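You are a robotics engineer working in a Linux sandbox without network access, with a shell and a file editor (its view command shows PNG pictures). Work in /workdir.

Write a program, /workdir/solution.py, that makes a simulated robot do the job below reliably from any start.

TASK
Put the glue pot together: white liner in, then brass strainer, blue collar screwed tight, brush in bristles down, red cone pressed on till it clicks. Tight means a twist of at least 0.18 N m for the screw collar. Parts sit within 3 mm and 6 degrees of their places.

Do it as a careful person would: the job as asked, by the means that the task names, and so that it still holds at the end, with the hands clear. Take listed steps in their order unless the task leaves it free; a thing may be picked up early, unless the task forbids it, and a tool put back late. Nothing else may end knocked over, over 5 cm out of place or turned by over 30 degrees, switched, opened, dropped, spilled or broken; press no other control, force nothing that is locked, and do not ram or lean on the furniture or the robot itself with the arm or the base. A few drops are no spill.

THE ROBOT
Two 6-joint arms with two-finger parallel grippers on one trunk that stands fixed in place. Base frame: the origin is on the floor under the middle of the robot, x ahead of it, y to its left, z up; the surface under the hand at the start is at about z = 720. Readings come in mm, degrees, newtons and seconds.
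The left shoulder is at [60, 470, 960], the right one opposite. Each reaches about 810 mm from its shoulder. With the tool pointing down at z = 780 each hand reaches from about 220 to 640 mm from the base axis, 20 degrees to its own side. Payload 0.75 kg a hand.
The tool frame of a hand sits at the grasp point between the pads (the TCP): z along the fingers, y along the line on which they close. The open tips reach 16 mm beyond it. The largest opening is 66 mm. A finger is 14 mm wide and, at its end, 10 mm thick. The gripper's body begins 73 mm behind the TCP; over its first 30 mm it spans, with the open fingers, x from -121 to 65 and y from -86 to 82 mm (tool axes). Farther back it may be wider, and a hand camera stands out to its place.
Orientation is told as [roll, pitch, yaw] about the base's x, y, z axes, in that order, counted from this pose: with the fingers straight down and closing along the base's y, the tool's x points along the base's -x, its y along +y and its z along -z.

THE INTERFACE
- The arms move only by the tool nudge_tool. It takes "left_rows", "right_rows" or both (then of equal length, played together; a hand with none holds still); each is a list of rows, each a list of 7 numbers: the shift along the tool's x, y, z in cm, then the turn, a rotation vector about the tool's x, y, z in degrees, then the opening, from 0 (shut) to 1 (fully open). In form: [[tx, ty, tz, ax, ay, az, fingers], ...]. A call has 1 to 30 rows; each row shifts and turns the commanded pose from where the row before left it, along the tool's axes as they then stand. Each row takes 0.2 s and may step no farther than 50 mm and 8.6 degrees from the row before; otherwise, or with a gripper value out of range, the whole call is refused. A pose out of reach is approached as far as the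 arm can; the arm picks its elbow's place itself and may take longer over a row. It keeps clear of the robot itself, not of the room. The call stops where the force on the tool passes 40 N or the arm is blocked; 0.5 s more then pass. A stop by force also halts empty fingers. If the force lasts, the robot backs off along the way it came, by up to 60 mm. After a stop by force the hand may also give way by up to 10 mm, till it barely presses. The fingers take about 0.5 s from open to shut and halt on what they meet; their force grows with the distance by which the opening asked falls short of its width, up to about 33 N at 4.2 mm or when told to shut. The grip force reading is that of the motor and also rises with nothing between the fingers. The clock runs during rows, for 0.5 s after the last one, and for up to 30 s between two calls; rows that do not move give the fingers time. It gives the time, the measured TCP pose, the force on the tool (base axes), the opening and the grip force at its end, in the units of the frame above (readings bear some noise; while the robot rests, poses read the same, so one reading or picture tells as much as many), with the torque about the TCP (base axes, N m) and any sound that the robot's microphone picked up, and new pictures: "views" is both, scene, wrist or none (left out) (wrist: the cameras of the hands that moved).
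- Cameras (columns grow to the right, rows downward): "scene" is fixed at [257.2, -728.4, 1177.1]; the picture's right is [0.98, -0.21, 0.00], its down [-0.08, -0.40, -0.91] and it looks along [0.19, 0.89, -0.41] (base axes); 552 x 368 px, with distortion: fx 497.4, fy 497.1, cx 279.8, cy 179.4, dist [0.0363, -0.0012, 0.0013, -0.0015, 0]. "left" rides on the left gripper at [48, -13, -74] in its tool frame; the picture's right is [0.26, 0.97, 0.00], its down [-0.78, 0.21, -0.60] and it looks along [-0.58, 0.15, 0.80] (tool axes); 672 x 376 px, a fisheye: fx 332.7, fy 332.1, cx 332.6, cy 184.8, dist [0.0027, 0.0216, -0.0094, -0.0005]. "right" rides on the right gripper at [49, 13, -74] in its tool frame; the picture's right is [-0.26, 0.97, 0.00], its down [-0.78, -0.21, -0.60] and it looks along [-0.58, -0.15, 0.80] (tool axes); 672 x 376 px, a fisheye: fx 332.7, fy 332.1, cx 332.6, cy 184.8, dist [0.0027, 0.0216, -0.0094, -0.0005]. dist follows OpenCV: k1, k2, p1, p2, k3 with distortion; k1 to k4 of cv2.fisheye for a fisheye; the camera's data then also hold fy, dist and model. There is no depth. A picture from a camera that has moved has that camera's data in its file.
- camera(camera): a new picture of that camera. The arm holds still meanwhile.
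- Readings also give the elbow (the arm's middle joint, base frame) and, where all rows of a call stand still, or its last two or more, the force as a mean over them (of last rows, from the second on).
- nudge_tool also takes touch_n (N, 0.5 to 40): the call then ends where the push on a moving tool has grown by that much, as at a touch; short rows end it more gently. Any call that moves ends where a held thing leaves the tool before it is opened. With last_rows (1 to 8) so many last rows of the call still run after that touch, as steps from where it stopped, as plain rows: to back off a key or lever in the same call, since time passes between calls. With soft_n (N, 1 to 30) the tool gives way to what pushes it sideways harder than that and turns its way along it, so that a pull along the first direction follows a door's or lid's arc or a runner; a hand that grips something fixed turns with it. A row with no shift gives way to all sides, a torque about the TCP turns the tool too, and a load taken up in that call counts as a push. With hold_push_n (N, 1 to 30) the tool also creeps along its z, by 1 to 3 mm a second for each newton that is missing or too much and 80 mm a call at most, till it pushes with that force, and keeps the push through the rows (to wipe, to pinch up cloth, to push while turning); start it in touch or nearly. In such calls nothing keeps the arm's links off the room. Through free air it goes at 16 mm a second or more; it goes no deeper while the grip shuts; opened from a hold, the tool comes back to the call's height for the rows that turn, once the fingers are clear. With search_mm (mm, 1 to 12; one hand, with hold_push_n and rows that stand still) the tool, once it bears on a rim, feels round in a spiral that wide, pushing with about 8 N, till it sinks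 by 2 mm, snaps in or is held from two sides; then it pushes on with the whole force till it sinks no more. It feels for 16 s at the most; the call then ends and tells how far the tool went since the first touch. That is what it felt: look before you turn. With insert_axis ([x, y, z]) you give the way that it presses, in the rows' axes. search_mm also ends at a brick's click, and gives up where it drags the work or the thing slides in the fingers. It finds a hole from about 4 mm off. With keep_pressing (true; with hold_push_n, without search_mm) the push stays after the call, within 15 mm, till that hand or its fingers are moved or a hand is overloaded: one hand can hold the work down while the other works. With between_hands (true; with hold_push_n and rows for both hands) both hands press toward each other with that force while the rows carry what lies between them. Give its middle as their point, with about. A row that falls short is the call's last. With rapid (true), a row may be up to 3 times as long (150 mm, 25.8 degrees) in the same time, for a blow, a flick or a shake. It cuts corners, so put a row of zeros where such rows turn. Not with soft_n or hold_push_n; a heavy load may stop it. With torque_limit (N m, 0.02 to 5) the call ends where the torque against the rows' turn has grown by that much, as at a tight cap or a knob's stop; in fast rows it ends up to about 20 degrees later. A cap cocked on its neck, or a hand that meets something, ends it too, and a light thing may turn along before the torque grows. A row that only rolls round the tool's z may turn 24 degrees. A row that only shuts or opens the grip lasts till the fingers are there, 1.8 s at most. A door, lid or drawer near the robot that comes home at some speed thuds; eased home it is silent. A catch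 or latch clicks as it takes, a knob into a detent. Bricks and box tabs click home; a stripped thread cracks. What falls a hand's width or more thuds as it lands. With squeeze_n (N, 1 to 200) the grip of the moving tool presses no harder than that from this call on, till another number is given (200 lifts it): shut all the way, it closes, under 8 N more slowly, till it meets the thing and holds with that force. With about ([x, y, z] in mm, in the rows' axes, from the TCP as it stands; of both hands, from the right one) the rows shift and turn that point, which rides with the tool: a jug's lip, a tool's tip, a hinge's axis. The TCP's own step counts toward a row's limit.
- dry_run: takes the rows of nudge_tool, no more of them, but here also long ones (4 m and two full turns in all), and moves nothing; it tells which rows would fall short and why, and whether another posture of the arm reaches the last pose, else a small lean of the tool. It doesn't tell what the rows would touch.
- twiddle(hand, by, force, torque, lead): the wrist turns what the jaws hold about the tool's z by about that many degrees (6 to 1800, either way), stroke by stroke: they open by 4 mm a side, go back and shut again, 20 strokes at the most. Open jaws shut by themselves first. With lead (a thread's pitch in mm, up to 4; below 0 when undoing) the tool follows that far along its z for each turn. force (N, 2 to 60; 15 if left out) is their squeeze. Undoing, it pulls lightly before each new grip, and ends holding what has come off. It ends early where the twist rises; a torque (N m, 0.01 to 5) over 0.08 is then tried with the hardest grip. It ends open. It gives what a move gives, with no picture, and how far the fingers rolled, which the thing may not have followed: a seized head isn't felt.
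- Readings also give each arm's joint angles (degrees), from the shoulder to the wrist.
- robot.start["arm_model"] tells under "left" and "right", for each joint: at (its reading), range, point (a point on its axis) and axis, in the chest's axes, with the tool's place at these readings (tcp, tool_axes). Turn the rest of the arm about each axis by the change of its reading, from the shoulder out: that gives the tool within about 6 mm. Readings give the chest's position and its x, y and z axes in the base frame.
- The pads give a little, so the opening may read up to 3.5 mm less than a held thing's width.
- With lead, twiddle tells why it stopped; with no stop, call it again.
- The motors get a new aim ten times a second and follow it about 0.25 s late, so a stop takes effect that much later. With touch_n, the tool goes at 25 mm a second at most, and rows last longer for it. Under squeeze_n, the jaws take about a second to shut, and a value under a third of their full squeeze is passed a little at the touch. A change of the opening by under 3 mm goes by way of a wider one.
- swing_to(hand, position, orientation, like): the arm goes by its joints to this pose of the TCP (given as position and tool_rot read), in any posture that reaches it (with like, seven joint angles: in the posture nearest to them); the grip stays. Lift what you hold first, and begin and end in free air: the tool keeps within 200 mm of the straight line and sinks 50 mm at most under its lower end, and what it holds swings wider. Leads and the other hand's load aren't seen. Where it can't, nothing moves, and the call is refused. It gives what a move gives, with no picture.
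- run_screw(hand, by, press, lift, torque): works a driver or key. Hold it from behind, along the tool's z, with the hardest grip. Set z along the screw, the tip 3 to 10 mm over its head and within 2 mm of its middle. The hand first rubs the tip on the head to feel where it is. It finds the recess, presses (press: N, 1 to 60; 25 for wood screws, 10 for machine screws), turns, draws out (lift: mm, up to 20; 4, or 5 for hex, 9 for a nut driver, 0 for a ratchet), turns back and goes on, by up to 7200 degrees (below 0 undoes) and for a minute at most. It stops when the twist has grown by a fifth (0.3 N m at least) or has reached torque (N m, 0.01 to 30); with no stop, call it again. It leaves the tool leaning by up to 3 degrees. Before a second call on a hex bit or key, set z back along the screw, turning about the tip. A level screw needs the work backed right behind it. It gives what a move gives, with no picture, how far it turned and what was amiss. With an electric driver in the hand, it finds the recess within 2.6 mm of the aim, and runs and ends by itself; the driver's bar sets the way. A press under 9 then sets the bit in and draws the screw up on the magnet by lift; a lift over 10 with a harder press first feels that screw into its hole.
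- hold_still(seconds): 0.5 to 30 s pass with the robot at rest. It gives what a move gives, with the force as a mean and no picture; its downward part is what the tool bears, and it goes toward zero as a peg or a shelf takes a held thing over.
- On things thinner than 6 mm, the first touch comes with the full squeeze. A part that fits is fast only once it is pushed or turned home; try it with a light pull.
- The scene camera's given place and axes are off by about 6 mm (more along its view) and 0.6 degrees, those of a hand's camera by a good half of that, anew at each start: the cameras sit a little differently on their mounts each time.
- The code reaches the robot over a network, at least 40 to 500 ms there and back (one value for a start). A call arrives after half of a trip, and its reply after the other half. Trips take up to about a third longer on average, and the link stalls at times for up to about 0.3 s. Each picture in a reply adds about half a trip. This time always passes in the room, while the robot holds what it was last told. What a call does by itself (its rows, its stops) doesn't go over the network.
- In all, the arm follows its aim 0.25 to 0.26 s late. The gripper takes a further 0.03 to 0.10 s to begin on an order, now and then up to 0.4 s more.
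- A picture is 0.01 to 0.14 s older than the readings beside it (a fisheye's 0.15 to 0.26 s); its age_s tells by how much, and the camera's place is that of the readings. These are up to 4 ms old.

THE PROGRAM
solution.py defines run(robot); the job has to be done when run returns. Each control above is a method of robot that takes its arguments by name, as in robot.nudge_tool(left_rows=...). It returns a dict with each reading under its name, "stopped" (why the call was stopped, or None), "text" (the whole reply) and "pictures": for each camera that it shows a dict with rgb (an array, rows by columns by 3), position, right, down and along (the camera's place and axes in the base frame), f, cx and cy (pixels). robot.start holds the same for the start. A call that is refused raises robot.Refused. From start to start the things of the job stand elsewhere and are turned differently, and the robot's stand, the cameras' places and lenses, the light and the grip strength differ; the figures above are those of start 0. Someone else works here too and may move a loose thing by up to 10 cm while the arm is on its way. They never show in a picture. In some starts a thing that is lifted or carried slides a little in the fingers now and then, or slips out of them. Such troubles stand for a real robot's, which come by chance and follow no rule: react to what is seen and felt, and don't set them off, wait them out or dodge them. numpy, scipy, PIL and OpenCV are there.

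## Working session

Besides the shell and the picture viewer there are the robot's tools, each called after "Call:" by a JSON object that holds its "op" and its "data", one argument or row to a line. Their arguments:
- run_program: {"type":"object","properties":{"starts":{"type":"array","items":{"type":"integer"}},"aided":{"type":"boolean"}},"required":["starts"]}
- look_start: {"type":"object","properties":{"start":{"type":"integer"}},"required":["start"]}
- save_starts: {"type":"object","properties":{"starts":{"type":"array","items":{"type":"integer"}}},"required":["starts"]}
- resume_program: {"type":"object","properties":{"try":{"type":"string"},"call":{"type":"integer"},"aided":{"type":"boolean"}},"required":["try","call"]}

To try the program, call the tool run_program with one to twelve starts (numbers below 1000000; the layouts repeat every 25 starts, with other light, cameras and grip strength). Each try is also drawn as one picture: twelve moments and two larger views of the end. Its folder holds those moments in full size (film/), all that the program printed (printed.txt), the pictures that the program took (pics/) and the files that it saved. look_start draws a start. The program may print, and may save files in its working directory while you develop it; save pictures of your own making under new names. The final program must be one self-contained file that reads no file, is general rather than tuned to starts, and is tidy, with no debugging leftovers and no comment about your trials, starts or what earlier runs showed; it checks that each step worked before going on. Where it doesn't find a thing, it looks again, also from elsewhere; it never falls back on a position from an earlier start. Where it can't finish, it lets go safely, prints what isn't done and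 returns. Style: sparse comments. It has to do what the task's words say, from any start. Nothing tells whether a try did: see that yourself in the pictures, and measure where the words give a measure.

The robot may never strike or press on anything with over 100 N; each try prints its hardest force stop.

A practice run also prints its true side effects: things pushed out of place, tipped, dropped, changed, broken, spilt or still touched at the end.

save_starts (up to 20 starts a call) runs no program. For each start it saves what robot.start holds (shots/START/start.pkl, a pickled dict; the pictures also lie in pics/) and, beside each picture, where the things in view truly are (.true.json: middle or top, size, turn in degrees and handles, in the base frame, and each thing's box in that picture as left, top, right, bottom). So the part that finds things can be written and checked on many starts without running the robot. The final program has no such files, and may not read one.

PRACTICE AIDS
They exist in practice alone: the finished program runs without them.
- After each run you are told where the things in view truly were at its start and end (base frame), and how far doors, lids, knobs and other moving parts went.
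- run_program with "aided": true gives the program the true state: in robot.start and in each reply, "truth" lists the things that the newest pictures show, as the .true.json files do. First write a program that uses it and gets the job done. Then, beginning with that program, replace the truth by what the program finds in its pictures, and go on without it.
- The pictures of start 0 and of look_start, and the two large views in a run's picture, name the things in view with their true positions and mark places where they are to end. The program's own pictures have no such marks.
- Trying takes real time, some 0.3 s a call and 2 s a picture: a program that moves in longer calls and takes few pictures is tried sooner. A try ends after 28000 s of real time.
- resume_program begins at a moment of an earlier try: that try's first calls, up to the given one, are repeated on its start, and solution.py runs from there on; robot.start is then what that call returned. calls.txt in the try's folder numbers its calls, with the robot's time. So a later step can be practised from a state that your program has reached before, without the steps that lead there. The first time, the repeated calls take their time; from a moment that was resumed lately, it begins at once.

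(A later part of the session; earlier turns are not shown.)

```bash
cd /workdir; ls; wc -l src/*.py dev/*.py; cat build.sh; cat dev/z_dev.py
```

```text
__pycache__
bak
build.sh
dev
pics
runs
shots
solution.py
src
start0
   294 src/a_geo.py
   320 src/b_see.py
    61 src/c_arm.py
   244 src/d_world.py
   186 src/e_rig.py
   139 src/f_plan.py
   423 src/g_job.py
    35 dev/arm0.py
    30 dev/base.py
    39 dev/cal0.py
    39 dev/cal1.py
    20 dev/cal2.py
    13 dev/ch.py
     7 dev/ed.py
    19 dev/fc.py
    11 dev/fc2.py
    17 dev/fc3.py
    16 dev/fing0.py
    39 dev/fing1.py
    33 dev/fing2.py
     6 dev/h1.py
     8 dev/h2.py
     9 dev/h3.py
    11 dev/h4.py
    17 dev/h5.py
    19 dev/h6.py
     5 dev/h7.py
    20 dev/h8.py
    27 dev/kin.py
    20 dev/lag.py
     8 dev/lib.py
    19 dev/mont.py
    31 dev/p0.py
    16 dev/replay.py
    24 dev/t1.py
    16 dev/top.py
     9 dev/truth.py
    79 dev/vis0.py
    17 dev/w0.py
   119 dev/z_dev.py
    13 dev/z_ramp.py
    43 dev/z_x1.py
    22 dev/z_x2.py
  2543 total
#!/bin/bash
cd /workdir
cat src/[a-y]_*.py > solution.py
for f in "$@"; do cat dev/$f.py >> solution.py; done
python -m py_compile solution.py


# ---- development wrapper ----
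import pickle, time, traceback, os, sys
cv2.setNumThreads(1)
np.set_printoptions(suppress=True, precision=1, linewidth=220)
_NAMES = {'glue pot': 'pot', 'liner': 'liner', 'strainer': 'strainer', 'pot brush': 'brush', 'screw collar': 'collar', 'cone cap': 'cone', 'brush holder': 'holder'}
_LOG = []
_T = {}
_OUT = open('debug.txt', 'w')
_print = print


def print(*a):
    _print(*a, file=_OUT, flush=True)
    if not str(a[0]).startswith(('#', '  ', 'cam ', 'PLAN', 'STEP')): _print(*a)


class _P(pickle.Pickler):
    def persistent_id(s, o):
        if isinstance(o, type) and globals().get(o.__name__) is o: return o.__name__
        if isinstance(o, _Spy): return 'ROBOT'


def _save(job):
    start, job.start = job.start, None
    _P(open(f'state{len(_LOG) - 1}.pkl', 'wb')).dump(job)
    job.start = start
    print('  STATE', len(_LOG) - 1)


def _load(path, robot):
    class U(pickle.Unpickler):
        def persistent_load(s, k): return robot if k == 'ROBOT' else globals()[k]
    return U(open(path, 'rb')).load()


def _strip(r):
    r = dict(r)
    r['pictures'] = {c: {k: v for k, v in p.items() if k != 'rgb'} for c, p in (r.get('pictures') or {}).items()}
    return r


class _Spy:
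    def __init__(s, robot):
        s.robot, s.start, s.Refused, s.n = robot, robot.start, robot.Refused, 0
        _LOG.append(('start', {}, _strip(robot.start)))

    def __getattr__(s, m):
        def call(**kw):
            r = getattr(s.robot, m)(**kw)
            s.n += 1
            _LOG.append((m, kw, _strip(r)))
            for t in r.get('truth') or []:
                if t['name'] in _NAMES: _T[_NAMES[t['name']]] = (s.n, t)
            extra = [l for l in r['text'].split('\n') if l and not l.startswith(('left_', 'right_', 'chest', 'time')) and 'joints allow' not in l and 'camera' not in l]
            if 'views' not in kw:
                h = kw.get('hand') or ('left' if 'left_rows' in kw else 'right')
                opts = ' '.join(f'{k[:6]}={v}' for k, v in kw.items() if not k.endswith('_rows') and k not in ('hand', 'insert_axis'))
                print(f"#{s.n} t{r['time']} {m[:5]} {h[0]} n{len(kw.get(h + '_rows', []))} {opts or ''} p{np.array(r[h + '_position'])} F{np.array(r[h + '_wrist_force'])} Tz{r[h + '_wrist_torque'][2]} op{r[h + '_opening']}/{r[h + '_finger_force']} {extra or ''}")
            elif extra: print(f'#{s.n}', extra)
            return r
        return call


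def _wrap(cls, name, before=None, after=None):
    f = getattr(cls, name)

    def g(self, *a, **k):
        if before: before(self, *a, **k)
        out = f(self, *a, **k)
        if after: after(self, out, *a, **k)
        return out
    setattr(cls, name, g)


_S = []
_wrap(World, 'accept', before=lambda w, s, slack: _S.append(f"{s.view.camera[0]}:{s.name[:3]}({s.count},{s.match:.2f},{w.surprise(w.measure(s)):.1f})"))


def _after_absorb(w, out, views, wanted=(), fallen=False):
    print('    see', f'#{len(_LOG) - 1}', ' '.join(_S)); _S.clear()
    line = []
    for n in w.things():
        node = w.nodes[n]
        b, f, _ = w.pose(n)
        if node.carrier in HANDS or n == 'pot' or n in wanted and len(wanted) < 3 or n in w.carried_by('pot')[-1:]:
            t = ''
            if n in _T and _T[n][0] == len(_LOG) - 1:
                tt = _T[n][1]; t = f" T{(np.array(tt['centre']) - b - f[:, 2] * SHAPES[n].height / 2)}t{tt['tilt']}y{tt['yaw']:.0f}"
            rel = ''
            if node.carrier in HANDS:
                rel = f" in{node.base}{node.frame[:, 2] / RAD}"
                if 'pot' in w.nodes and np.linalg.norm(b[:2] - w.pose('pot')[0][:2]) < 30: rel += f" pot{b - w.pose('pot')[0]}"
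            if node.carrier == 'pot': rel = f" at{node.base}"
            line.append(f"{n[:3]}{'*' if w.shows(n) else '?'}{b}{f[:2, 2] / RAD}{rel}{t}")
    print('       ', ' | '.join(line))


_wrap(World, 'absorb', after=_after_absorb)
_wrap(World, 'see_fingers', before=lambda w, h, *a: print('cam before', w.nodes[h + ' camera'].base), after=lambda w, o, h, *a: print('cam after', w.nodes[h + ' camera'].base))
_wrap(Planner, 'choose', after=lambda j, out, n, c, *a: print('PLAN', n, out[0], 'tilt', TILTS[c.argmin() % len(TILTS)], 'cost', round(c.min()), 'heading', round(bearing(-out[2][:, 0]))))
_wrap(Job, 'miss', after=lambda j, out, *a: print('    miss', np.array(out)))
_wrap(Job, 'seating', after=lambda j, out, n: print('    seating', n, np.array(out)))
for _m in 'find pick put_down insert slide_pot stroke push_home'.split():
    _wrap(Job, _m, before=lambda j, *a, _m=_m: print('STEP', _m, *[x for x in a if isinstance(x, str)]))
_wrap(Job, 'advance', after=lambda j, *a, **k: _save(j))
_run = run


def run(robot):
    t0 = time.time()
    spy = _Spy(robot)
    try:
        globals().get('_experiment', _run)(spy)
    except Exception:
        print(traceback.format_exc())
    print('real', round(time.time() - t0), 'cpu', round(time.process_time()), 'calls', spy.n)
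    pickle.dump(_LOG, open('log.pkl', 'wb'))
```

```bash
cd /workdir; cat src/a_geo.py src/b_see.py
```

```text
"""Assembles the glue pot: liner, strainer, screw collar, brush and cone cap.

All parts are turned shapes. Their outlines are fitted to the pictures, and one Kalman
filter draws from these fits both the places of the parts and the errors of arms and cameras.
Units: mm, degrees, newtons.
"""
import re
from collections import namedtuple
from copy import copy
from functools import reduce
from itertools import combinations, product

import cv2
import numpy as np
from scipy import ndimage
from scipy.spatial import ConvexHull, cKDTree

TABLE = 720.0
RAD = np.pi / 180
UP = np.array([0.0, 0.0, 1.0])
DOWN = np.diag([-1.0, 1.0, -1.0])
HANDS = ("left", "right")


class Trouble(Exception):
    """A step has failed, but may be tried again."""


class GiveUp(Exception):
    """The job cannot be finished."""


def other(hand):
    return HANDS[hand == "left"]


def rot(vector):
    return cv2.Rodrigues(np.asarray(vector, float) * RAD)[0]


def rotvec(matrix):
    skew = np.array([matrix[2, 1] - matrix[1, 2], matrix[0, 2] - matrix[2, 0], matrix[1, 0] - matrix[0, 1]]) / 2
    if np.trace(matrix) > 2.99:
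        return skew / RAD
    return cv2.Rodrigues(matrix)[0].ravel() / RAD


def squared_up(matrix):
    u, _, vt = np.linalg.svd(np.asarray(matrix, float))
    return u @ vt


def unit(vector):
    return vector / (np.linalg.norm(vector, axis=-1, keepdims=True) + 1e-12)


def angle(a, b):
    return np.arccos(np.clip(unit(a) @ unit(b), -1, 1)) / RAD


def bearing(vector):
    return np.arctan2(vector[1], vector[0]) / RAD


def turn_onto(a, b):
    return rot(unit(np.cross(a, b)) * angle(a, b))


def axes_along(axis, side):
    across = unit(side - (side @ axis) * axis)
    return np.column_stack([np.cross(across, axis), across, axis])


def carried(offset):
    """Maps a small shift and turn at one point to those at a point this far from it."""
    out = np.eye(6)
    out[:3, 3:] = np.cross(np.eye(3), offset).T * RAD
    return out


def turned(matrix):
    return np.kron(np.eye(2), matrix)


def spaced(count):
    return (np.arange(count) + 0.5) / count


class Shape:
    """A turned part. Profile rows: radius, height, whether that circle shows as an edge. Slope: of its axis when lying."""

    def __init__(self, profile, patches, slope=0):
        table = np.array(profile, float)
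        self.r, self.z, self.shows = table[:, 0], table[:, 1], table[:, 2] > 0
        self.radius, self.height = self.r.max(), self.z.max()
        self.patches, self.slope = np.array(patches, float), slope
        steps = set(zip(np.maximum(self.r[1:], self.r[:-1]), np.maximum(self.z[1:], self.z[:-1])))
        self.bulk = np.array([a for a in steps if not any(b != a and b[0] >= a[0] and b[1] >= a[1] for b in steps)]).T
        self.hull = np.array([[r * np.cos(phi), r * np.sin(phi), z] for r, top in self.bulk.T
                              for z in (0, top / 2, top) for phi in 2 * np.pi * spaced(12)])

    def lying(self, heading):
        return rot([0, 0, heading]) @ rot([0, 90 - self.slope, 0])

    def resting(self, place, frame):
        """Where the foot is when the part rests with these axes on the place."""
        axis = frame[:, 2]
        return place - axis * [1, 1, 0] * self.height / 2 + (self.r * np.hypot(*axis[:2]) - self.z * axis[2]).max() * UP

    def hides(self, points, eye):
        """Which of the points (in the part's frame) the part hides from the eye."""
        ray = unit(eye - points)
        (x, y, z), (dx, dy, dz) = points.T[:, :, None], ray.T[:, :, None]
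        r0, r1, z0, z1 = self.r[:-1], self.r[1:], self.z[:-1], self.z[1:]
        flat = z0 == z1
        t = (z0[flat] - z) / np.where(np.abs(dz) < 1e-9, 1e-9, dz)
        r = np.hypot(x + t * dx, y + t * dy)
        hidden = ((t > 0.8) & ((r - r0[flat]) * (r - r1[flat]) < 0)).any(1)
        r0, r1, z0, z1 = r0[~flat], r1[~flat], z0[~flat], z1[~flat]
        slope = (r1 - r0) / (z1 - z0)
        r = r0 + slope * (z - z0) - 0.15 * np.sign(z1 - z0)
        a = dx * dx + dy * dy - (slope * dz) ** 2 + 1e-12
        b = x * dx + y * dy - r * slope * dz
        disc = b * b - a * (x * x + y * y - r * r)
        for sign in (-1, 1):
            t = (sign * np.sqrt(np.abs(disc)) - b) / a
            hidden |= ((disc > 0) & (t > 0.8) & ((z + t * dz - z0) * (z + t * dz - z1) < 0)).any(1)
        return hidden

    def outline(self, eye, step):
        """Points and tangents of the rims and flanks that show from the eye."""
        points, tangents = [], []
        for r, z in zip(self.r[self.shows], self.z[self.shows]):
            phi = 2 * np.pi * spaced(max(12, int(2 * np.pi * r / step)))
            points.append(np.c_[r * np.cos(phi), r * np.sin(phi), np.full(len(phi), z)])
            tangents.append(np.c_[-np.sin(phi), np.cos(phi), np.zeros(len(phi))])
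        for r0, r1, z0, z1 in zip(self.r, self.r[1:], self.z, self.z[1:]):
            if z1 - z0 < 4:
                continue
            ratio = (r0 + (r1 - r0) * (eye[2] - z0) / (z1 - z0)) / (np.hypot(*eye[:2]) + 1e-9)
            if abs(ratio) >= 1:
                continue
            share = spaced(max(1, int(0.8 * (z1 - z0) / step)))[:, None]
            for phi in np.arctan2(eye[1], eye[0]) + np.array([-1, 1]) * np.arccos(ratio):
                low, high = (np.array([r * np.cos(phi), r * np.sin(phi), z]) for r, z in ((r0, z0), (r1, z1)))
                points.append(low + share * (high - low))
                tangents.append(np.tile(unit(high - low), (len(share), 1)))
        points, tangents = np.vstack(points), np.vstack(tangents)
        seen = ~self.hides(points, eye)
        return points[seen], tangents[seen]

    def distance(self, points):
        """How far the points (in the part's frame) are from the part, taken as solid from its foot up."""
        r, z = np.hypot(points[..., :1], points[..., 1:2]), points[..., 2:]
        gaps = np.stack([r - self.bulk[0], np.maximum(z - self.bulk[1], -z)])
        return (np.linalg.norm(np.maximum(gaps, 0), axis=0) + np.minimum(gaps.max(0), 0)).min(-1)

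    def skin(self, azimuth, grown=0.0):
        """Points on the coloured patches that face the azimuth, or beside the flanks if grown."""
        r, z = self.patches.T
        turns = np.array([-90, 90] if grown else [-55, -25, 0, 25, 55]) * RAD
        phi = np.asarray(azimuth)[..., None] + np.repeat(turns, len(r))
        r, z = np.tile(r + grown, len(turns)), np.tile(z, len(turns))
        return np.stack([r * np.cos(phi), r * np.sin(phi), z + 0 * phi], -1)


SHAPES = {
    "pot": Shape([(0, 0, 0), (58.5, 0, 1), (58.5, 12.6, 1), (25.8, 12.6, 1), (26, 67.2, 1), (26, 77, 1),
                  (22.7, 77, 1), (22.7, 10, 0), (0, 10, 0)],
                 [(54, 12.6), (46, 12.6), (36, 12.6), (26, 22), (26, 60)]),
    "liner": Shape([(0, 0, 0), (22.2, 2, 1), (22.2, 60.5, 0), (25.4, 60.5, 1), (25.4, 70.4, 1), (19, 70.4, 1),
                    (19, 3, 0), (0, 3, 0)],
                   [(22, 10), (22, 25), (22, 40), (25, 65), (22, 70.4)], slope=3),
    "strainer": Shape([(0, 0, 0), (18.5, 2, 1), (18.5, 61.4, 0), (24.8, 61.4, 1), (24.8, 69.4, 1),
                       (16.8, 69.4, 1), (16.8, 3, 0), (0, 3, 0)],
                      [(18, 10), (18, 25), (18, 40), (24.5, 65), (21, 69.4)], slope=6),
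    "collar": Shape([(0, 0, 0), (29.6, 0, 1), (29.6, 29.7, 1), (17.3, 29.7, 1), (17.3, 38.5, 0), (16.3, 39.6, 1),
                     (12.1, 39.6, 1), (12.1, 26, 0), (0, 26, 0)],
                    [(29, 7), (29, 20), (26, 29.7), (21, 29.7), (15, 39.6)]),
    "brush": Shape([(0, 0, 0), (8.6, 2.5, 1), (8.6, 21, 0), (7.6, 21, 0), (7.6, 40, 0), (6.7, 40, 0), (6.7, 78.5, 0),
                    (15.4, 78.5, 0), (15.4, 80.5, 1), (7.9, 80.5, 1), (7.9, 110.5, 0), (6.5, 113.5, 1), (0, 113.5, 0)],
                   [(8, 10), (6.5, 50), (7.5, 92), (7.5, 104), (3, 113.5)], slope=5),
    "cone": Shape([(0, 0, 0), (21, 0, 1), (21, 16, 0), (12.4, 56, 1), (0, 56, 0)],
                  [(21, 7), (20, 20), (17, 34), (14, 48), (6, 56)], slope=-12),
    "holder": Shape([(0, 0, 0), (29.6, 0, 0), (29.6, 6.2, 1), (13.3, 6.2, 1), (13.3, 57.6, 1), (11.2, 57.6, 1),
                     (11.2, 6, 0), (0, 6, 0)],
                    [(27, 6.2), (23, 6.2), (18, 6.2), (13, 25), (13, 45)]),
}


class Solid:
    """A convex piece of the hand, in the tool frame. A finger's piece has a side and moves with the opening."""

    def __init__(self, corners, side=0):
        corners = np.array(corners, float) * [1, side or 1, 1]
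        self.way = np.array([0, side / 2, 0])
        self.planes = np.unique(ConvexHull(corners).equations.round(6), axis=0)
        self.points = np.vstack([np.linspace(a, b, 2 + int(np.linalg.norm(b - a) / 18))
                                 for a, b in combinations(corners, 2) if np.isclose(a, b, atol=20).any()])

    def hides(self, points, eye, opening):
        height = (points - opening * self.way) @ self.planes[:, :3].T + self.planes[:, 3]
        rate = (eye - points) @ self.planes[:, :3].T
        crossing = -height / np.where(np.abs(rate) < 1e-9, 1e-9, rate)
        enters = np.where(rate < 0, crossing, 0).max(1)
        return np.maximum(enters, 0) < np.where(rate >= 0, crossing, 1).min(1)


FINGER_TIP = np.array([3.0, 0.0, 10.0])
FINGER_EDGE = np.array([[16.8, 19.7, -25], [8.6, 1.9, 16], [8.6, 0.1, 16], [-1.2, 0.1, 16], [-18.5, 4.7, -35]])
BLADE = [[9.4, -0.4, 16.8], [9.4, 2.6, 16.8], [-2, -0.4, 16.8], [-2, 2.6, 16.8],
         [25, 5, -55], [24, 34, -55], [-26, 6, -55], [-26, 34, -55]]
KNUCKLE = [[x, y, z] for x, z in ((20, -36), (31, -47), (33, -62), (20, -75), (0, -55)) for y in (4, 37)]
FINGERS = [Solid(corners, side) for corners in (BLADE, KNUCKLE) for side in (-1, 1)]
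BODY = [Solid(list(product(*spans))) for spans in (
    ((-42, 36), (-87, 87), (-104, -70)),  # rail
    ((30, 66), (-28, 28), (-92, -60)),  # camera
    ((-123, -25), (-28, 28), (-150, -85)),  # bracket
    ((-32, 32), (-34, 34), (-230, -100)))]  # wrist


def hand_points(opening):
    return np.vstack([solid.points + opening * solid.way for solid in FINGERS + BODY])


class Chain:
    """The six joints of one arm."""
    USED = [0, 1, 3, 4, 5, 6]

    def __init__(self, model, chest):
        self.rest = np.array(model["at"])[self.USED]
        self.points = np.array(model["point"])[self.USED] + chest
        self.axes = unit(np.array(model["axis"])[self.USED])
        self.limits = np.array(model["range"])[self.USED]
        self.tcp = np.array(model["tcp"]) + chest
        self.frame = squared_up(np.array(model["tool_axes"]).T)
        self.shoulder = self.points[1]
        self.wrist = (self.points[4] - self.tcp) @ self.frame
        self.links = np.linalg.norm(np.diff(self.points[[1, 2, 4]], axis=0), axis=1)
        self.senses = np.round([self.axes[0, 2], 1, 1, self.axes[3] @ unit(self.points[4] - self.points[2]),
                                1, self.axes[5] @ self.frame[:, 2]])
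        self.zero = self.rest[:3] - self.arm_angles(self.points[4])

    def forward(self, q):
        """The tool's position and axes, and how each joint shifts and turns them."""
        turn, shift, axes, points = np.eye(3), np.zeros(3), [], []
        for axis, point, change in zip(self.axes, self.points, q - self.rest):
            axes.append(turn @ axis)
            points.append(turn @ point + shift)
            step = rot(axis * change)
            shift = shift + turn @ (point - step @ point)
            turn = turn @ step
        position, axes = turn @ self.tcp + shift, np.array(axes)
        return position, turn @ self.frame, np.vstack([np.cross(axes, position - points).T * RAD, axes.T])

    def inverse(self, position, frame, q):
        """Joint angles near q for the pose, and by how much they miss it."""
        q = np.array(q, float)
        for _ in range(40):
            at, axes, jacobian = self.forward(q)
            miss = np.r_[position - at, rotvec(frame @ axes.T)]
            if np.abs(miss).max() < 2e-3:
                break
            step = np.linalg.solve(jacobian.T @ jacobian + 1e-3 * np.eye(6), jacobian.T @ miss)
            q += step * min(1, 15 / np.abs(step).max())
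        return q, np.abs(miss).max()

    def arm_angles(self, wrist):
        """The first three joints for this place of the wrist, but for a constant."""
        (x, y, z), (upper, fore) = wrist - self.shoulder, self.links
        span = np.clip(np.linalg.norm([x, y, z]), 50, upper + fore - 0.1)
        lift = np.arctan2(z, np.hypot(x, y)) + np.arccos((upper ** 2 + span ** 2 - fore ** 2) / (2 * upper * span))
        bend = np.arccos((upper ** 2 + fore ** 2 - span ** 2) / (2 * upper * fore))
        return np.array([np.arctan2(y, x), -lift, -bend]) / RAD * self.senses[:3]

    def posture(self, position, frame):
        """Rough joint angles for the pose, with the elbow up and the forearm rolled least."""
        q = np.zeros(6)
        q[:3] = self.zero + self.arm_angles(position + frame @ self.wrist)
        turns = [rot(axis * change) for axis, change in zip(self.axes, q - self.rest)]
        m = (reduce(np.matmul, turns) @ self.frame).T @ frame
        sense = np.sign(m[0, 2] + 1e-9)
        q[3:] = np.array([np.arctan2(sense * m[1, 2], sense * m[0, 2]), sense * np.arccos(np.clip(m[2, 2], -1, 1)),
                          np.arctan2(sense * m[2, 1], -sense * m[2, 0])]) / RAD * self.senses[3:]
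        return q

    def stretch(self, position, frame):
        return np.linalg.norm(position + frame @ self.wrist - self.shoulder)

    def weight_moments(self, q):
        position, frame, jacobian = self.forward(q)
        return -(carried(frame @ [0, 0, -110]) @ jacobian)[2] / RAD / 300


def tool_frame(angles):
    roll, pitch, yaw = angles
    return rot([0, 0, yaw]) @ rot([0, pitch, 0]) @ rot([roll, 0, 0]) @ DOWN


def ramp(value, low, high):
    return np.clip((value - low) / (high - low), 0, 1)


class View:
    """One picture, with the best known place of its camera."""

    def __init__(self, camera, picture):
        self.camera = camera
        self.eye = np.array(picture["position"], float)
        self.axes = squared_up(np.array([picture["right"], picture["down"], picture["along"]]).T)
        self.focal = np.array([picture["f"], picture.get("fy", picture["f"])])
        self.centre = np.array([picture["cx"], picture["cy"]])
        self.dist = np.array(picture.get("dist", np.zeros(5)), float)
        self.fisheye = picture.get("model") == "fisheye"
        self.image = cv2.GaussianBlur(np.asarray(picture["rgb"], np.float32), (0, 0), 0.7)
        self.size = np.array(self.image.shape[1::-1])
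        soft = np.sqrt(cv2.GaussianBlur(self.image, (0, 0), 1.3) + 4)
        self.slopes = [cv2.Sobel(soft, -1, *order) / 8 for order in ((1, 0), (0, 1))]
        self.hands = []
        self.tints = {}

    def pixels(self, points):
        x, y, z = np.moveaxis((points - self.eye) @ self.axes, -1, 0)
        k = self.dist
        if self.fisheye:
            r = np.hypot(x, y) + 1e-9
            t = np.minimum(np.arctan2(r, z), 1.45)
            s = t * t
            gain = t * (1 + s * (k[0] + s * (k[1] + s * (k[2] + s * k[3])))) / r
< truncated lines 330-335 >
...] * (s + 2 * y * y)], -1) * self.focal + self.centre

    def inside(self, pixels, margin=3):
        return ((pixels > margin) & (pixels < self.size - 1 - margin)).all(-1)

    @staticmethod
    def sample(image, pixels):
        return cv2.remap(image, pixels.astype(np.float32), None, cv2.INTER_LINEAR, borderMode=cv2.BORDER_REPLICATE)

    def normals(self, points, tangents):
        pixels = self.pixels(points)
        along = unit(self.pixels(points + 0.05 * tangents) - pixels)
        return pixels, np.c_[along[:, 1], -along[:, 0]]

    def pull(self, points, normals):
        """How far each point's image moves along its normal per mm of x, y and z."""
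        pixels = self.pixels(points)
        return np.stack([((self.pixels(points + 0.05 * e) - pixels) * normals).sum(1) / 0.05 for e in np.eye(3)], 1)

    def profiles(self, pixels, normals, reach, image):
        steps = np.arange(-reach - 1, reach + 1.01, 0.5)
        line = pixels[:, None] + normals[:, None] * steps[:, None]
        along = np.c_[-normals[:, 1], normals[:, 0]][:, None]
        values = sum(self.sample(image, line + k * along) for k in (-1.5, 0, 1.5)) / 3
        return steps[1:-1], values[:, 2:] - values[:, :-2], values[:, 1:-1]

    @staticmethod
    def peaks(steps, strength, reach):
        inner = strength[:, 1:-1]
        score = (inner >= strength[:, 2:]) * (inner >= strength[:, :-2]) * np.minimum(inner, 20 + 0.15 * inner)
        score = score * np.exp(-0.5 * (steps[1:-1] / (0.6 * reach)) ** 2)
        rows, best = np.arange(len(score)), score.argmax(1) + 1
        a, b, c = (strength[rows, best + k] for k in (-1, 0, 1))
        found = score.max(1) > 0
        return steps[best] + found * 0.25 * (a - c) / np.minimum(a - 2 * b + c, -1e-6), b * found, (rows, best)

    def edges(self, pixels, normals, reach):
        """Offset to the nearest edge along each normal, its clearness, and its signed contrast."""
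        steps, change, level = self.profiles(pixels, normals, reach, self.image)
        offset, strength, at = self.peaks(steps, np.linalg.norm(change, axis=2), reach)
        clear = ramp(strength / np.sqrt(level[at].mean(1) + 10), 0.35, 1.0)
        return offset, clear, np.tanh(change[at].mean(1) / 25)

    def behind_hands(self, points):
        hidden = np.zeros(len(points), bool)
        for solids, position, frame, opening in self.hands:
            for solid in solids:
                hidden |= solid.hides((points - position) @ frame, (self.eye - position) @ frame, opening)
        return hidden

    def tint(self, name):
        """How well each pixel matches the colour of the part."""
        if not self.tints:
            self.tints = colour_maps(self.image, self.table_colour())
        return self.tints[name]

    def table_colour(self):
        grid = np.stack(np.meshgrid(np.arange(380, 600, 10), np.arange(-250, 260, 10), [TABLE]), -1).reshape(-1, 3)
        pixels = self.pixels(grid)
        pixels = pixels[self.inside(pixels) & ~self.behind_hands(grid)]
        colours = self.sample(self.image, pixels[None])[0] if len(pixels) > 40 else self.image[::6, ::6].reshape(-1, 3)
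        colours = colours + 3
        grey = colours.max(1) < 1.45 * colours.min(1)
        colours = colours[grey] if grey.sum() > 20 else colours
        return np.median(colours[colours.sum(1) <= np.percentile(colours.sum(1), 70)], axis=0)


def colour_maps(image, table):
    balanced = (image + 3) * (table.mean() / table).astype(np.float32)
    hue, saturation, value = np.moveaxis(cv2.cvtColor(balanced, cv2.COLOR_RGB2HSV), -1, 0)
    bright = value / table.mean()

    def near(centre, width):
        return ramp(np.abs((hue - centre + 180) % 360 - 180), 1.5 * width, width)

    maps = {
        "pot": near(150, 30) * ramp(saturation, 0.12, 0.24),
        "liner": ramp(saturation, 0.32, 0.22) * ramp(bright, 1.8, 2.5),
        "strainer": near(44, 12) * ramp(saturation, 0.35, 0.55),
        "collar": near(217, 14) * ramp(saturation, 0.3, 0.45),
        "brush": near(32, 11) * ramp(saturation, 0.2, 0.33) * ramp(bright, 0.9, 1.3),
        "cone": near(1, 12) * ramp(saturation, 0.3, 0.45),
        "holder": ramp(saturation, 0.25, 0.15) * ramp(bright, 1.2, 1.8),
        "table": ramp(saturation, 0.3, 0.15) * ramp(bright, 1.8, 1.4),
    }
    return {name: value.astype(np.float32) for name, value in maps.items()}


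class Sighting:
    """The pose of one part as fitted to one picture. Others are the (shape, base, frame) that may hide it."""

    def __init__(self, view, name, base, frame, others):
        self.view, self.name, self.shape, self.others = view, name, SHAPES[name], others
        self.base, self.frame = np.array(base, float), frame
        self.count, self.match, self.colour, self.promise = 0, 0.0, 0.0, 0.0
        self.information, self.gradient = np.zeros((6, 6)), np.zeros(6)

    def sure(self):
        return self.count >= 40 and self.match > 0.7 and self.colour > (0.1 if self.name == "holder" else 0.3)

    def fair(self):
        return self.count >= 25 and self.match > 0.55

    def showing(self, points):
        view = self.view
        seen = view.inside(view.pixels(points)) & ~view.behind_hands(points)
        for shape, base, frame in self.others:
            seen &= ~shape.hides((points - base) @ frame, (view.eye - base) @ frame)
        return seen

    def outline(self):
        eye = (self.view.eye - self.base) @ self.frame
        step = 3 * np.linalg.norm(eye - [0, 0, self.shape.height / 2]) / self.view.focal[0]
        points, tangents = self.shape.outline(eye, step)
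        points, tangents = points @ self.frame.T + self.base, tangents @ self.frame.T
        seen = self.showing(points)
        return points[seen], tangents[seen]

    def skin(self):
        eye = (self.view.eye - self.base) @ self.frame
        points = self.shape.skin(np.arctan2(eye[1], eye[0]))
        points = points[~self.shape.hides(points + 1.5 * unit(eye - points), eye)] @ self.frame.T + self.base
        return points[self.showing(points)]

    def slide(self, directions, reach):
        """Shifts the part within the two directions to where edges and colour agree best."""
        view, (points, tangents), skin = self.view, self.outline(), self.skin()
        if len(points) < 12:
            return self
        keep = slice(None, None, 1 + len(points) // 120)
        points, normals = points[keep], view.normals(points[keep], tangents[keep])[1]
        step = 1.8 * np.linalg.norm(points.mean(0) - view.eye) / view.focal[0]
        span = np.arange(-min(int(reach / step) + 1, 20), min(int(reach / step) + 1, 20) + 1) * step
        shifts = np.stack(np.meshgrid(span, span), -1).reshape(-1, 2) @ directions
        pixels = view.pixels(points + shifts[:, None])
        slope = sum(view.sample(view.slopes[k], pixels) * normals[:, k, None] for k in (0, 1))
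        score = (np.minimum(np.linalg.norm(slope, axis=2), 0.6) * view.inside(pixels)).mean(1) / 0.6
        if len(skin):
            score += 0.3 * view.sample(view.tint(self.name), view.pixels(skin + shifts[:, None])).mean(1)
        score -= 0.03 * np.linalg.norm(shifts, axis=1) / reach
        self.base, self.promise = self.base + shifts[score.argmax()], score.max()
        return self

    def fit(self, spread, reaches=(5, 4, 3, 2, 2)):
        """Draws the outline onto the edges; spread is the covariance of shift and turn."""
        view, moved, glow = self.view, np.zeros(7), 0.0
        prior = np.zeros((7, 7))
        prior[:6, :6], prior[6, 6] = np.linalg.inv(spread), 1 / 0.25 ** 2
        for reach in reaches:
            points, tangents = self.outline()
            self.count = len(points)
            if self.count < 12:
                self.match = 0.0
                return self
            pixels, normals = view.normals(points, tangents)
            offset, clear, contrast = view.edges(pixels, normals, reach)
            pull = view.pull(points, normals)
            jacobian = np.c_[pull, np.cross(points - self.base, pull) * RAD, -contrast]
            miss, step = offset + glow * contrast, np.zeros(7)
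            for _ in range(4):
                weight = clear / (1 + ((miss - jacobian @ step) / (reach / 4)) ** 2)
                normal, target = jacobian.T @ (jacobian * weight[:, None]), jacobian.T @ (weight * miss)
                step = np.linalg.solve(normal + prior, target - prior @ moved)
            moved += step
            self.base, self.frame, glow = self.base + step[:3], rot(step[3:6]) @ self.frame, moved[6]
        self.match = float((clear * ramp(np.abs(miss - jacobian @ step), 1.2, 0.6)).mean())
        skin = self.skin()
        self.colour = float(view.sample(view.tint(self.name), view.pixels(skin)[None]).mean()) if len(skin) > 3 else 0.5
        target = target - normal @ step
        share = normal[:6, 6] / (normal[6, 6] + prior[6, 6])
        self.information = normal[:6, :6] - np.outer(share, normal[6, :6])
        self.gradient = target[:6] - share * (target[6] - prior[6, 6] * glow)
        return self


def may_hide(front, back, eye):
    ray = unit(back - eye)
    return np.linalg.norm(np.cross(front - eye, ray)) < 170 and (front - back) @ ray < 130


def candidates(view, name, height, upright, chart):
    """Places on the table where the colours suit the part."""
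    shape, step = SHAPES[name], 5
    xs, ys = np.arange(160, 780, step), np.arange(-560, 580, step)
    places = np.stack(np.meshgrid(xs, ys, [height], indexing="ij"), -1).reshape(-1, 3)
    usable = view.inside(view.pixels(places + [0, 0, shape.height / 2]), -15)
    usable = np.flatnonzero(usable & (chart.margin(places) > -10 if chart else True))
    if not len(usable):
        return []
    towards = view.eye - places[usable]
    azimuth, tint = np.arctan2(towards[:, 1], towards[:, 0]), cv2.GaussianBlur(view.tint(name), (0, 0), 1.5)
    if upright:
        on, beside = shape.skin(azimuth), shape.skin(azimuth, 14)
    else:
        ring = np.c_[np.cos(2 * np.pi * spaced(12)), np.sin(2 * np.pi * spaced(12)), np.zeros(12)]
        on, beside = (ring * size + 0.9 * shape.radius * UP for size in (0.6 * shape.radius, 75))
    on, beside = view.pixels(places[usable, None] + on), view.pixels(places[usable, None] + beside)
    score = np.zeros(len(places), np.float32)
    score[usable] = ((view.sample(tint, on) * view.inside(on, 0)).mean(1)
                     - (0.3 if name == "pot" else 0.8) * view.sample(tint, beside).mean(1))
    score, found = score.reshape(len(xs), len(ys)), []
    while len(found) < 3 and score.max() > 0.2:
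        i, j = np.unravel_index(score.argmax(), score.shape)
        found.append(np.array([xs[i], ys[j], height], float))
        score[np.hypot(xs[:, None] - xs[i], ys - ys[j]) < 35] = 0
    return found


class Chart:
    """Where the table is bare but for the things of the job. What else lies beyond its front edge is machine."""
    STEP, FIRST = 5, np.array([150, -650])

    def __init__(self, views, things, height):
        cells = np.moveaxis(np.indices((150, 260)), 0, -1) * self.STEP + self.FIRST
        points = np.c_[cells.reshape(-1, 2), np.full(cells[..., 0].size, height)]
        votes = np.zeros(cells.shape[:2])
        for view in views:
            vote = 2 * view.tint("table") - 1
            for shape, base, frame in things:
                corners = view.pixels(1.15 * shape.hull @ frame.T + base).round().astype(np.int32)
                cv2.fillConvexPoly(vote, cv2.convexHull(corners), 0)
            pixels = view.pixels(points)
            seen = view.inside(pixels) & ~view.behind_hands(points)
            votes += view.sample(vote, pixels.reshape(cells.shape)) * seen.reshape(votes.shape)
        taken = sum(np.linalg.norm(cells - base[:2], axis=2) < shape.radius + 12 for shape, base, _ in things) > 0
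        patches = ndimage.label(ndimage.binary_opening((votes > 0) | taken, iterations=4))[0]
        bare = ndimage.binary_fill_holes(np.isin(patches, patches[taken & (patches > 0)]))
        front = cells[..., 0] < np.mean([base[0] for _, base, _ in things])
        self.margins = [self.STEP * (ndimage.distance_transform_edt(free) - ndimage.distance_transform_edt(~free))
                        for free in (bare, bare | front)]
        self.places = points.reshape(*bare.shape, 3)[::3, ::3].reshape(-1, 3)

    def margin(self, points, machine=False):
        """How far the points are inside the bare table's edge, or short of the machine."""
        cells = (np.atleast_2d(points)[:, :2] - self.FIRST) / self.STEP
        return ndimage.map_coordinates(self.margins[machine], cells.T, order=1, mode="nearest")


def finger_outline(opening):
    points, tangents = [], []
    for side in (-1, 1):
        corners = FINGER_EDGE * [1, side, 1] + [0, side * opening / 2, 0]
        for start, end, count in zip(corners, corners[1:], (30, 2, 10, 30)):
            points.append(start + spaced(count)[:, None] * (end - start))
            tangents.append(np.tile(-side * unit(end - start), (count, 1)))
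    return np.vstack(points), np.vstack(tangents)


def camera_shift(views, openings):
    """How far a hand camera sits from its nominal place, judged by the fingers in views placed in the tool frame."""
    shots = []
    for view, opening in zip(views, openings):
        grey = np.log(view.image.mean(2) + 10) * 60
        slopes = [cv2.Sobel(cv2.GaussianBlur(grey, (0, 0), 1.2), -1, *order) / 8 for order in ((1, 0), (0, 1))]
        shots.append((view, grey, slopes, *finger_outline(opening)))

    def best(starts, step, counts, keep):
        grid = np.stack(np.meshgrid(*[np.arange(-n, n + 1) * step for n in counts]), -1).reshape(-1, 3)
        shifts = (starts[:, None] + grid @ views[0].axes.T).reshape(-1, 3)
        score = -0.002 * (shifts ** 2).sum(1)
        for view, _, slopes, points, tangents in shots:
            pixels, normals = view.pixels(points[::2] - shifts[:, None]), view.normals(points[::2], tangents[::2])[1]
            across = sum(view.sample(slopes[k], pixels) * normals[:, k] for k in (0, 1))
            score += np.minimum(np.maximum(across, -0.5 * across), 3).mean(1)
        return shifts[np.argsort(score)[-keep:]]

    shift = best(best(np.zeros((1, 3)), 0.7, (12, 12, 24), 100), 0.25, (2, 2, 2), 1)[0]
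    for reach in (3, 2, 2):
        normal, target = np.eye(3), np.zeros(3)
        for view, grey, _, points, tangents in shots:
            pixels, normals = view.normals(points - shift, tangents)
            steps, change, _ = view.profiles(pixels, normals, reach, grey)
            offset, strength, _ = view.peaks(steps, np.abs(change), reach)
            weight = ramp(strength, 1, 8) / (1 + (offset / (reach / 3)) ** 2) * view.inside(pixels)
            pull = -view.pull(points - shift, normals)
            normal, target = normal + pull.T @ (pull * weight[:, None]), target + pull.T @ (weight * offset)
        shift = shift + np.linalg.solve(normal, target)
    return shift
```

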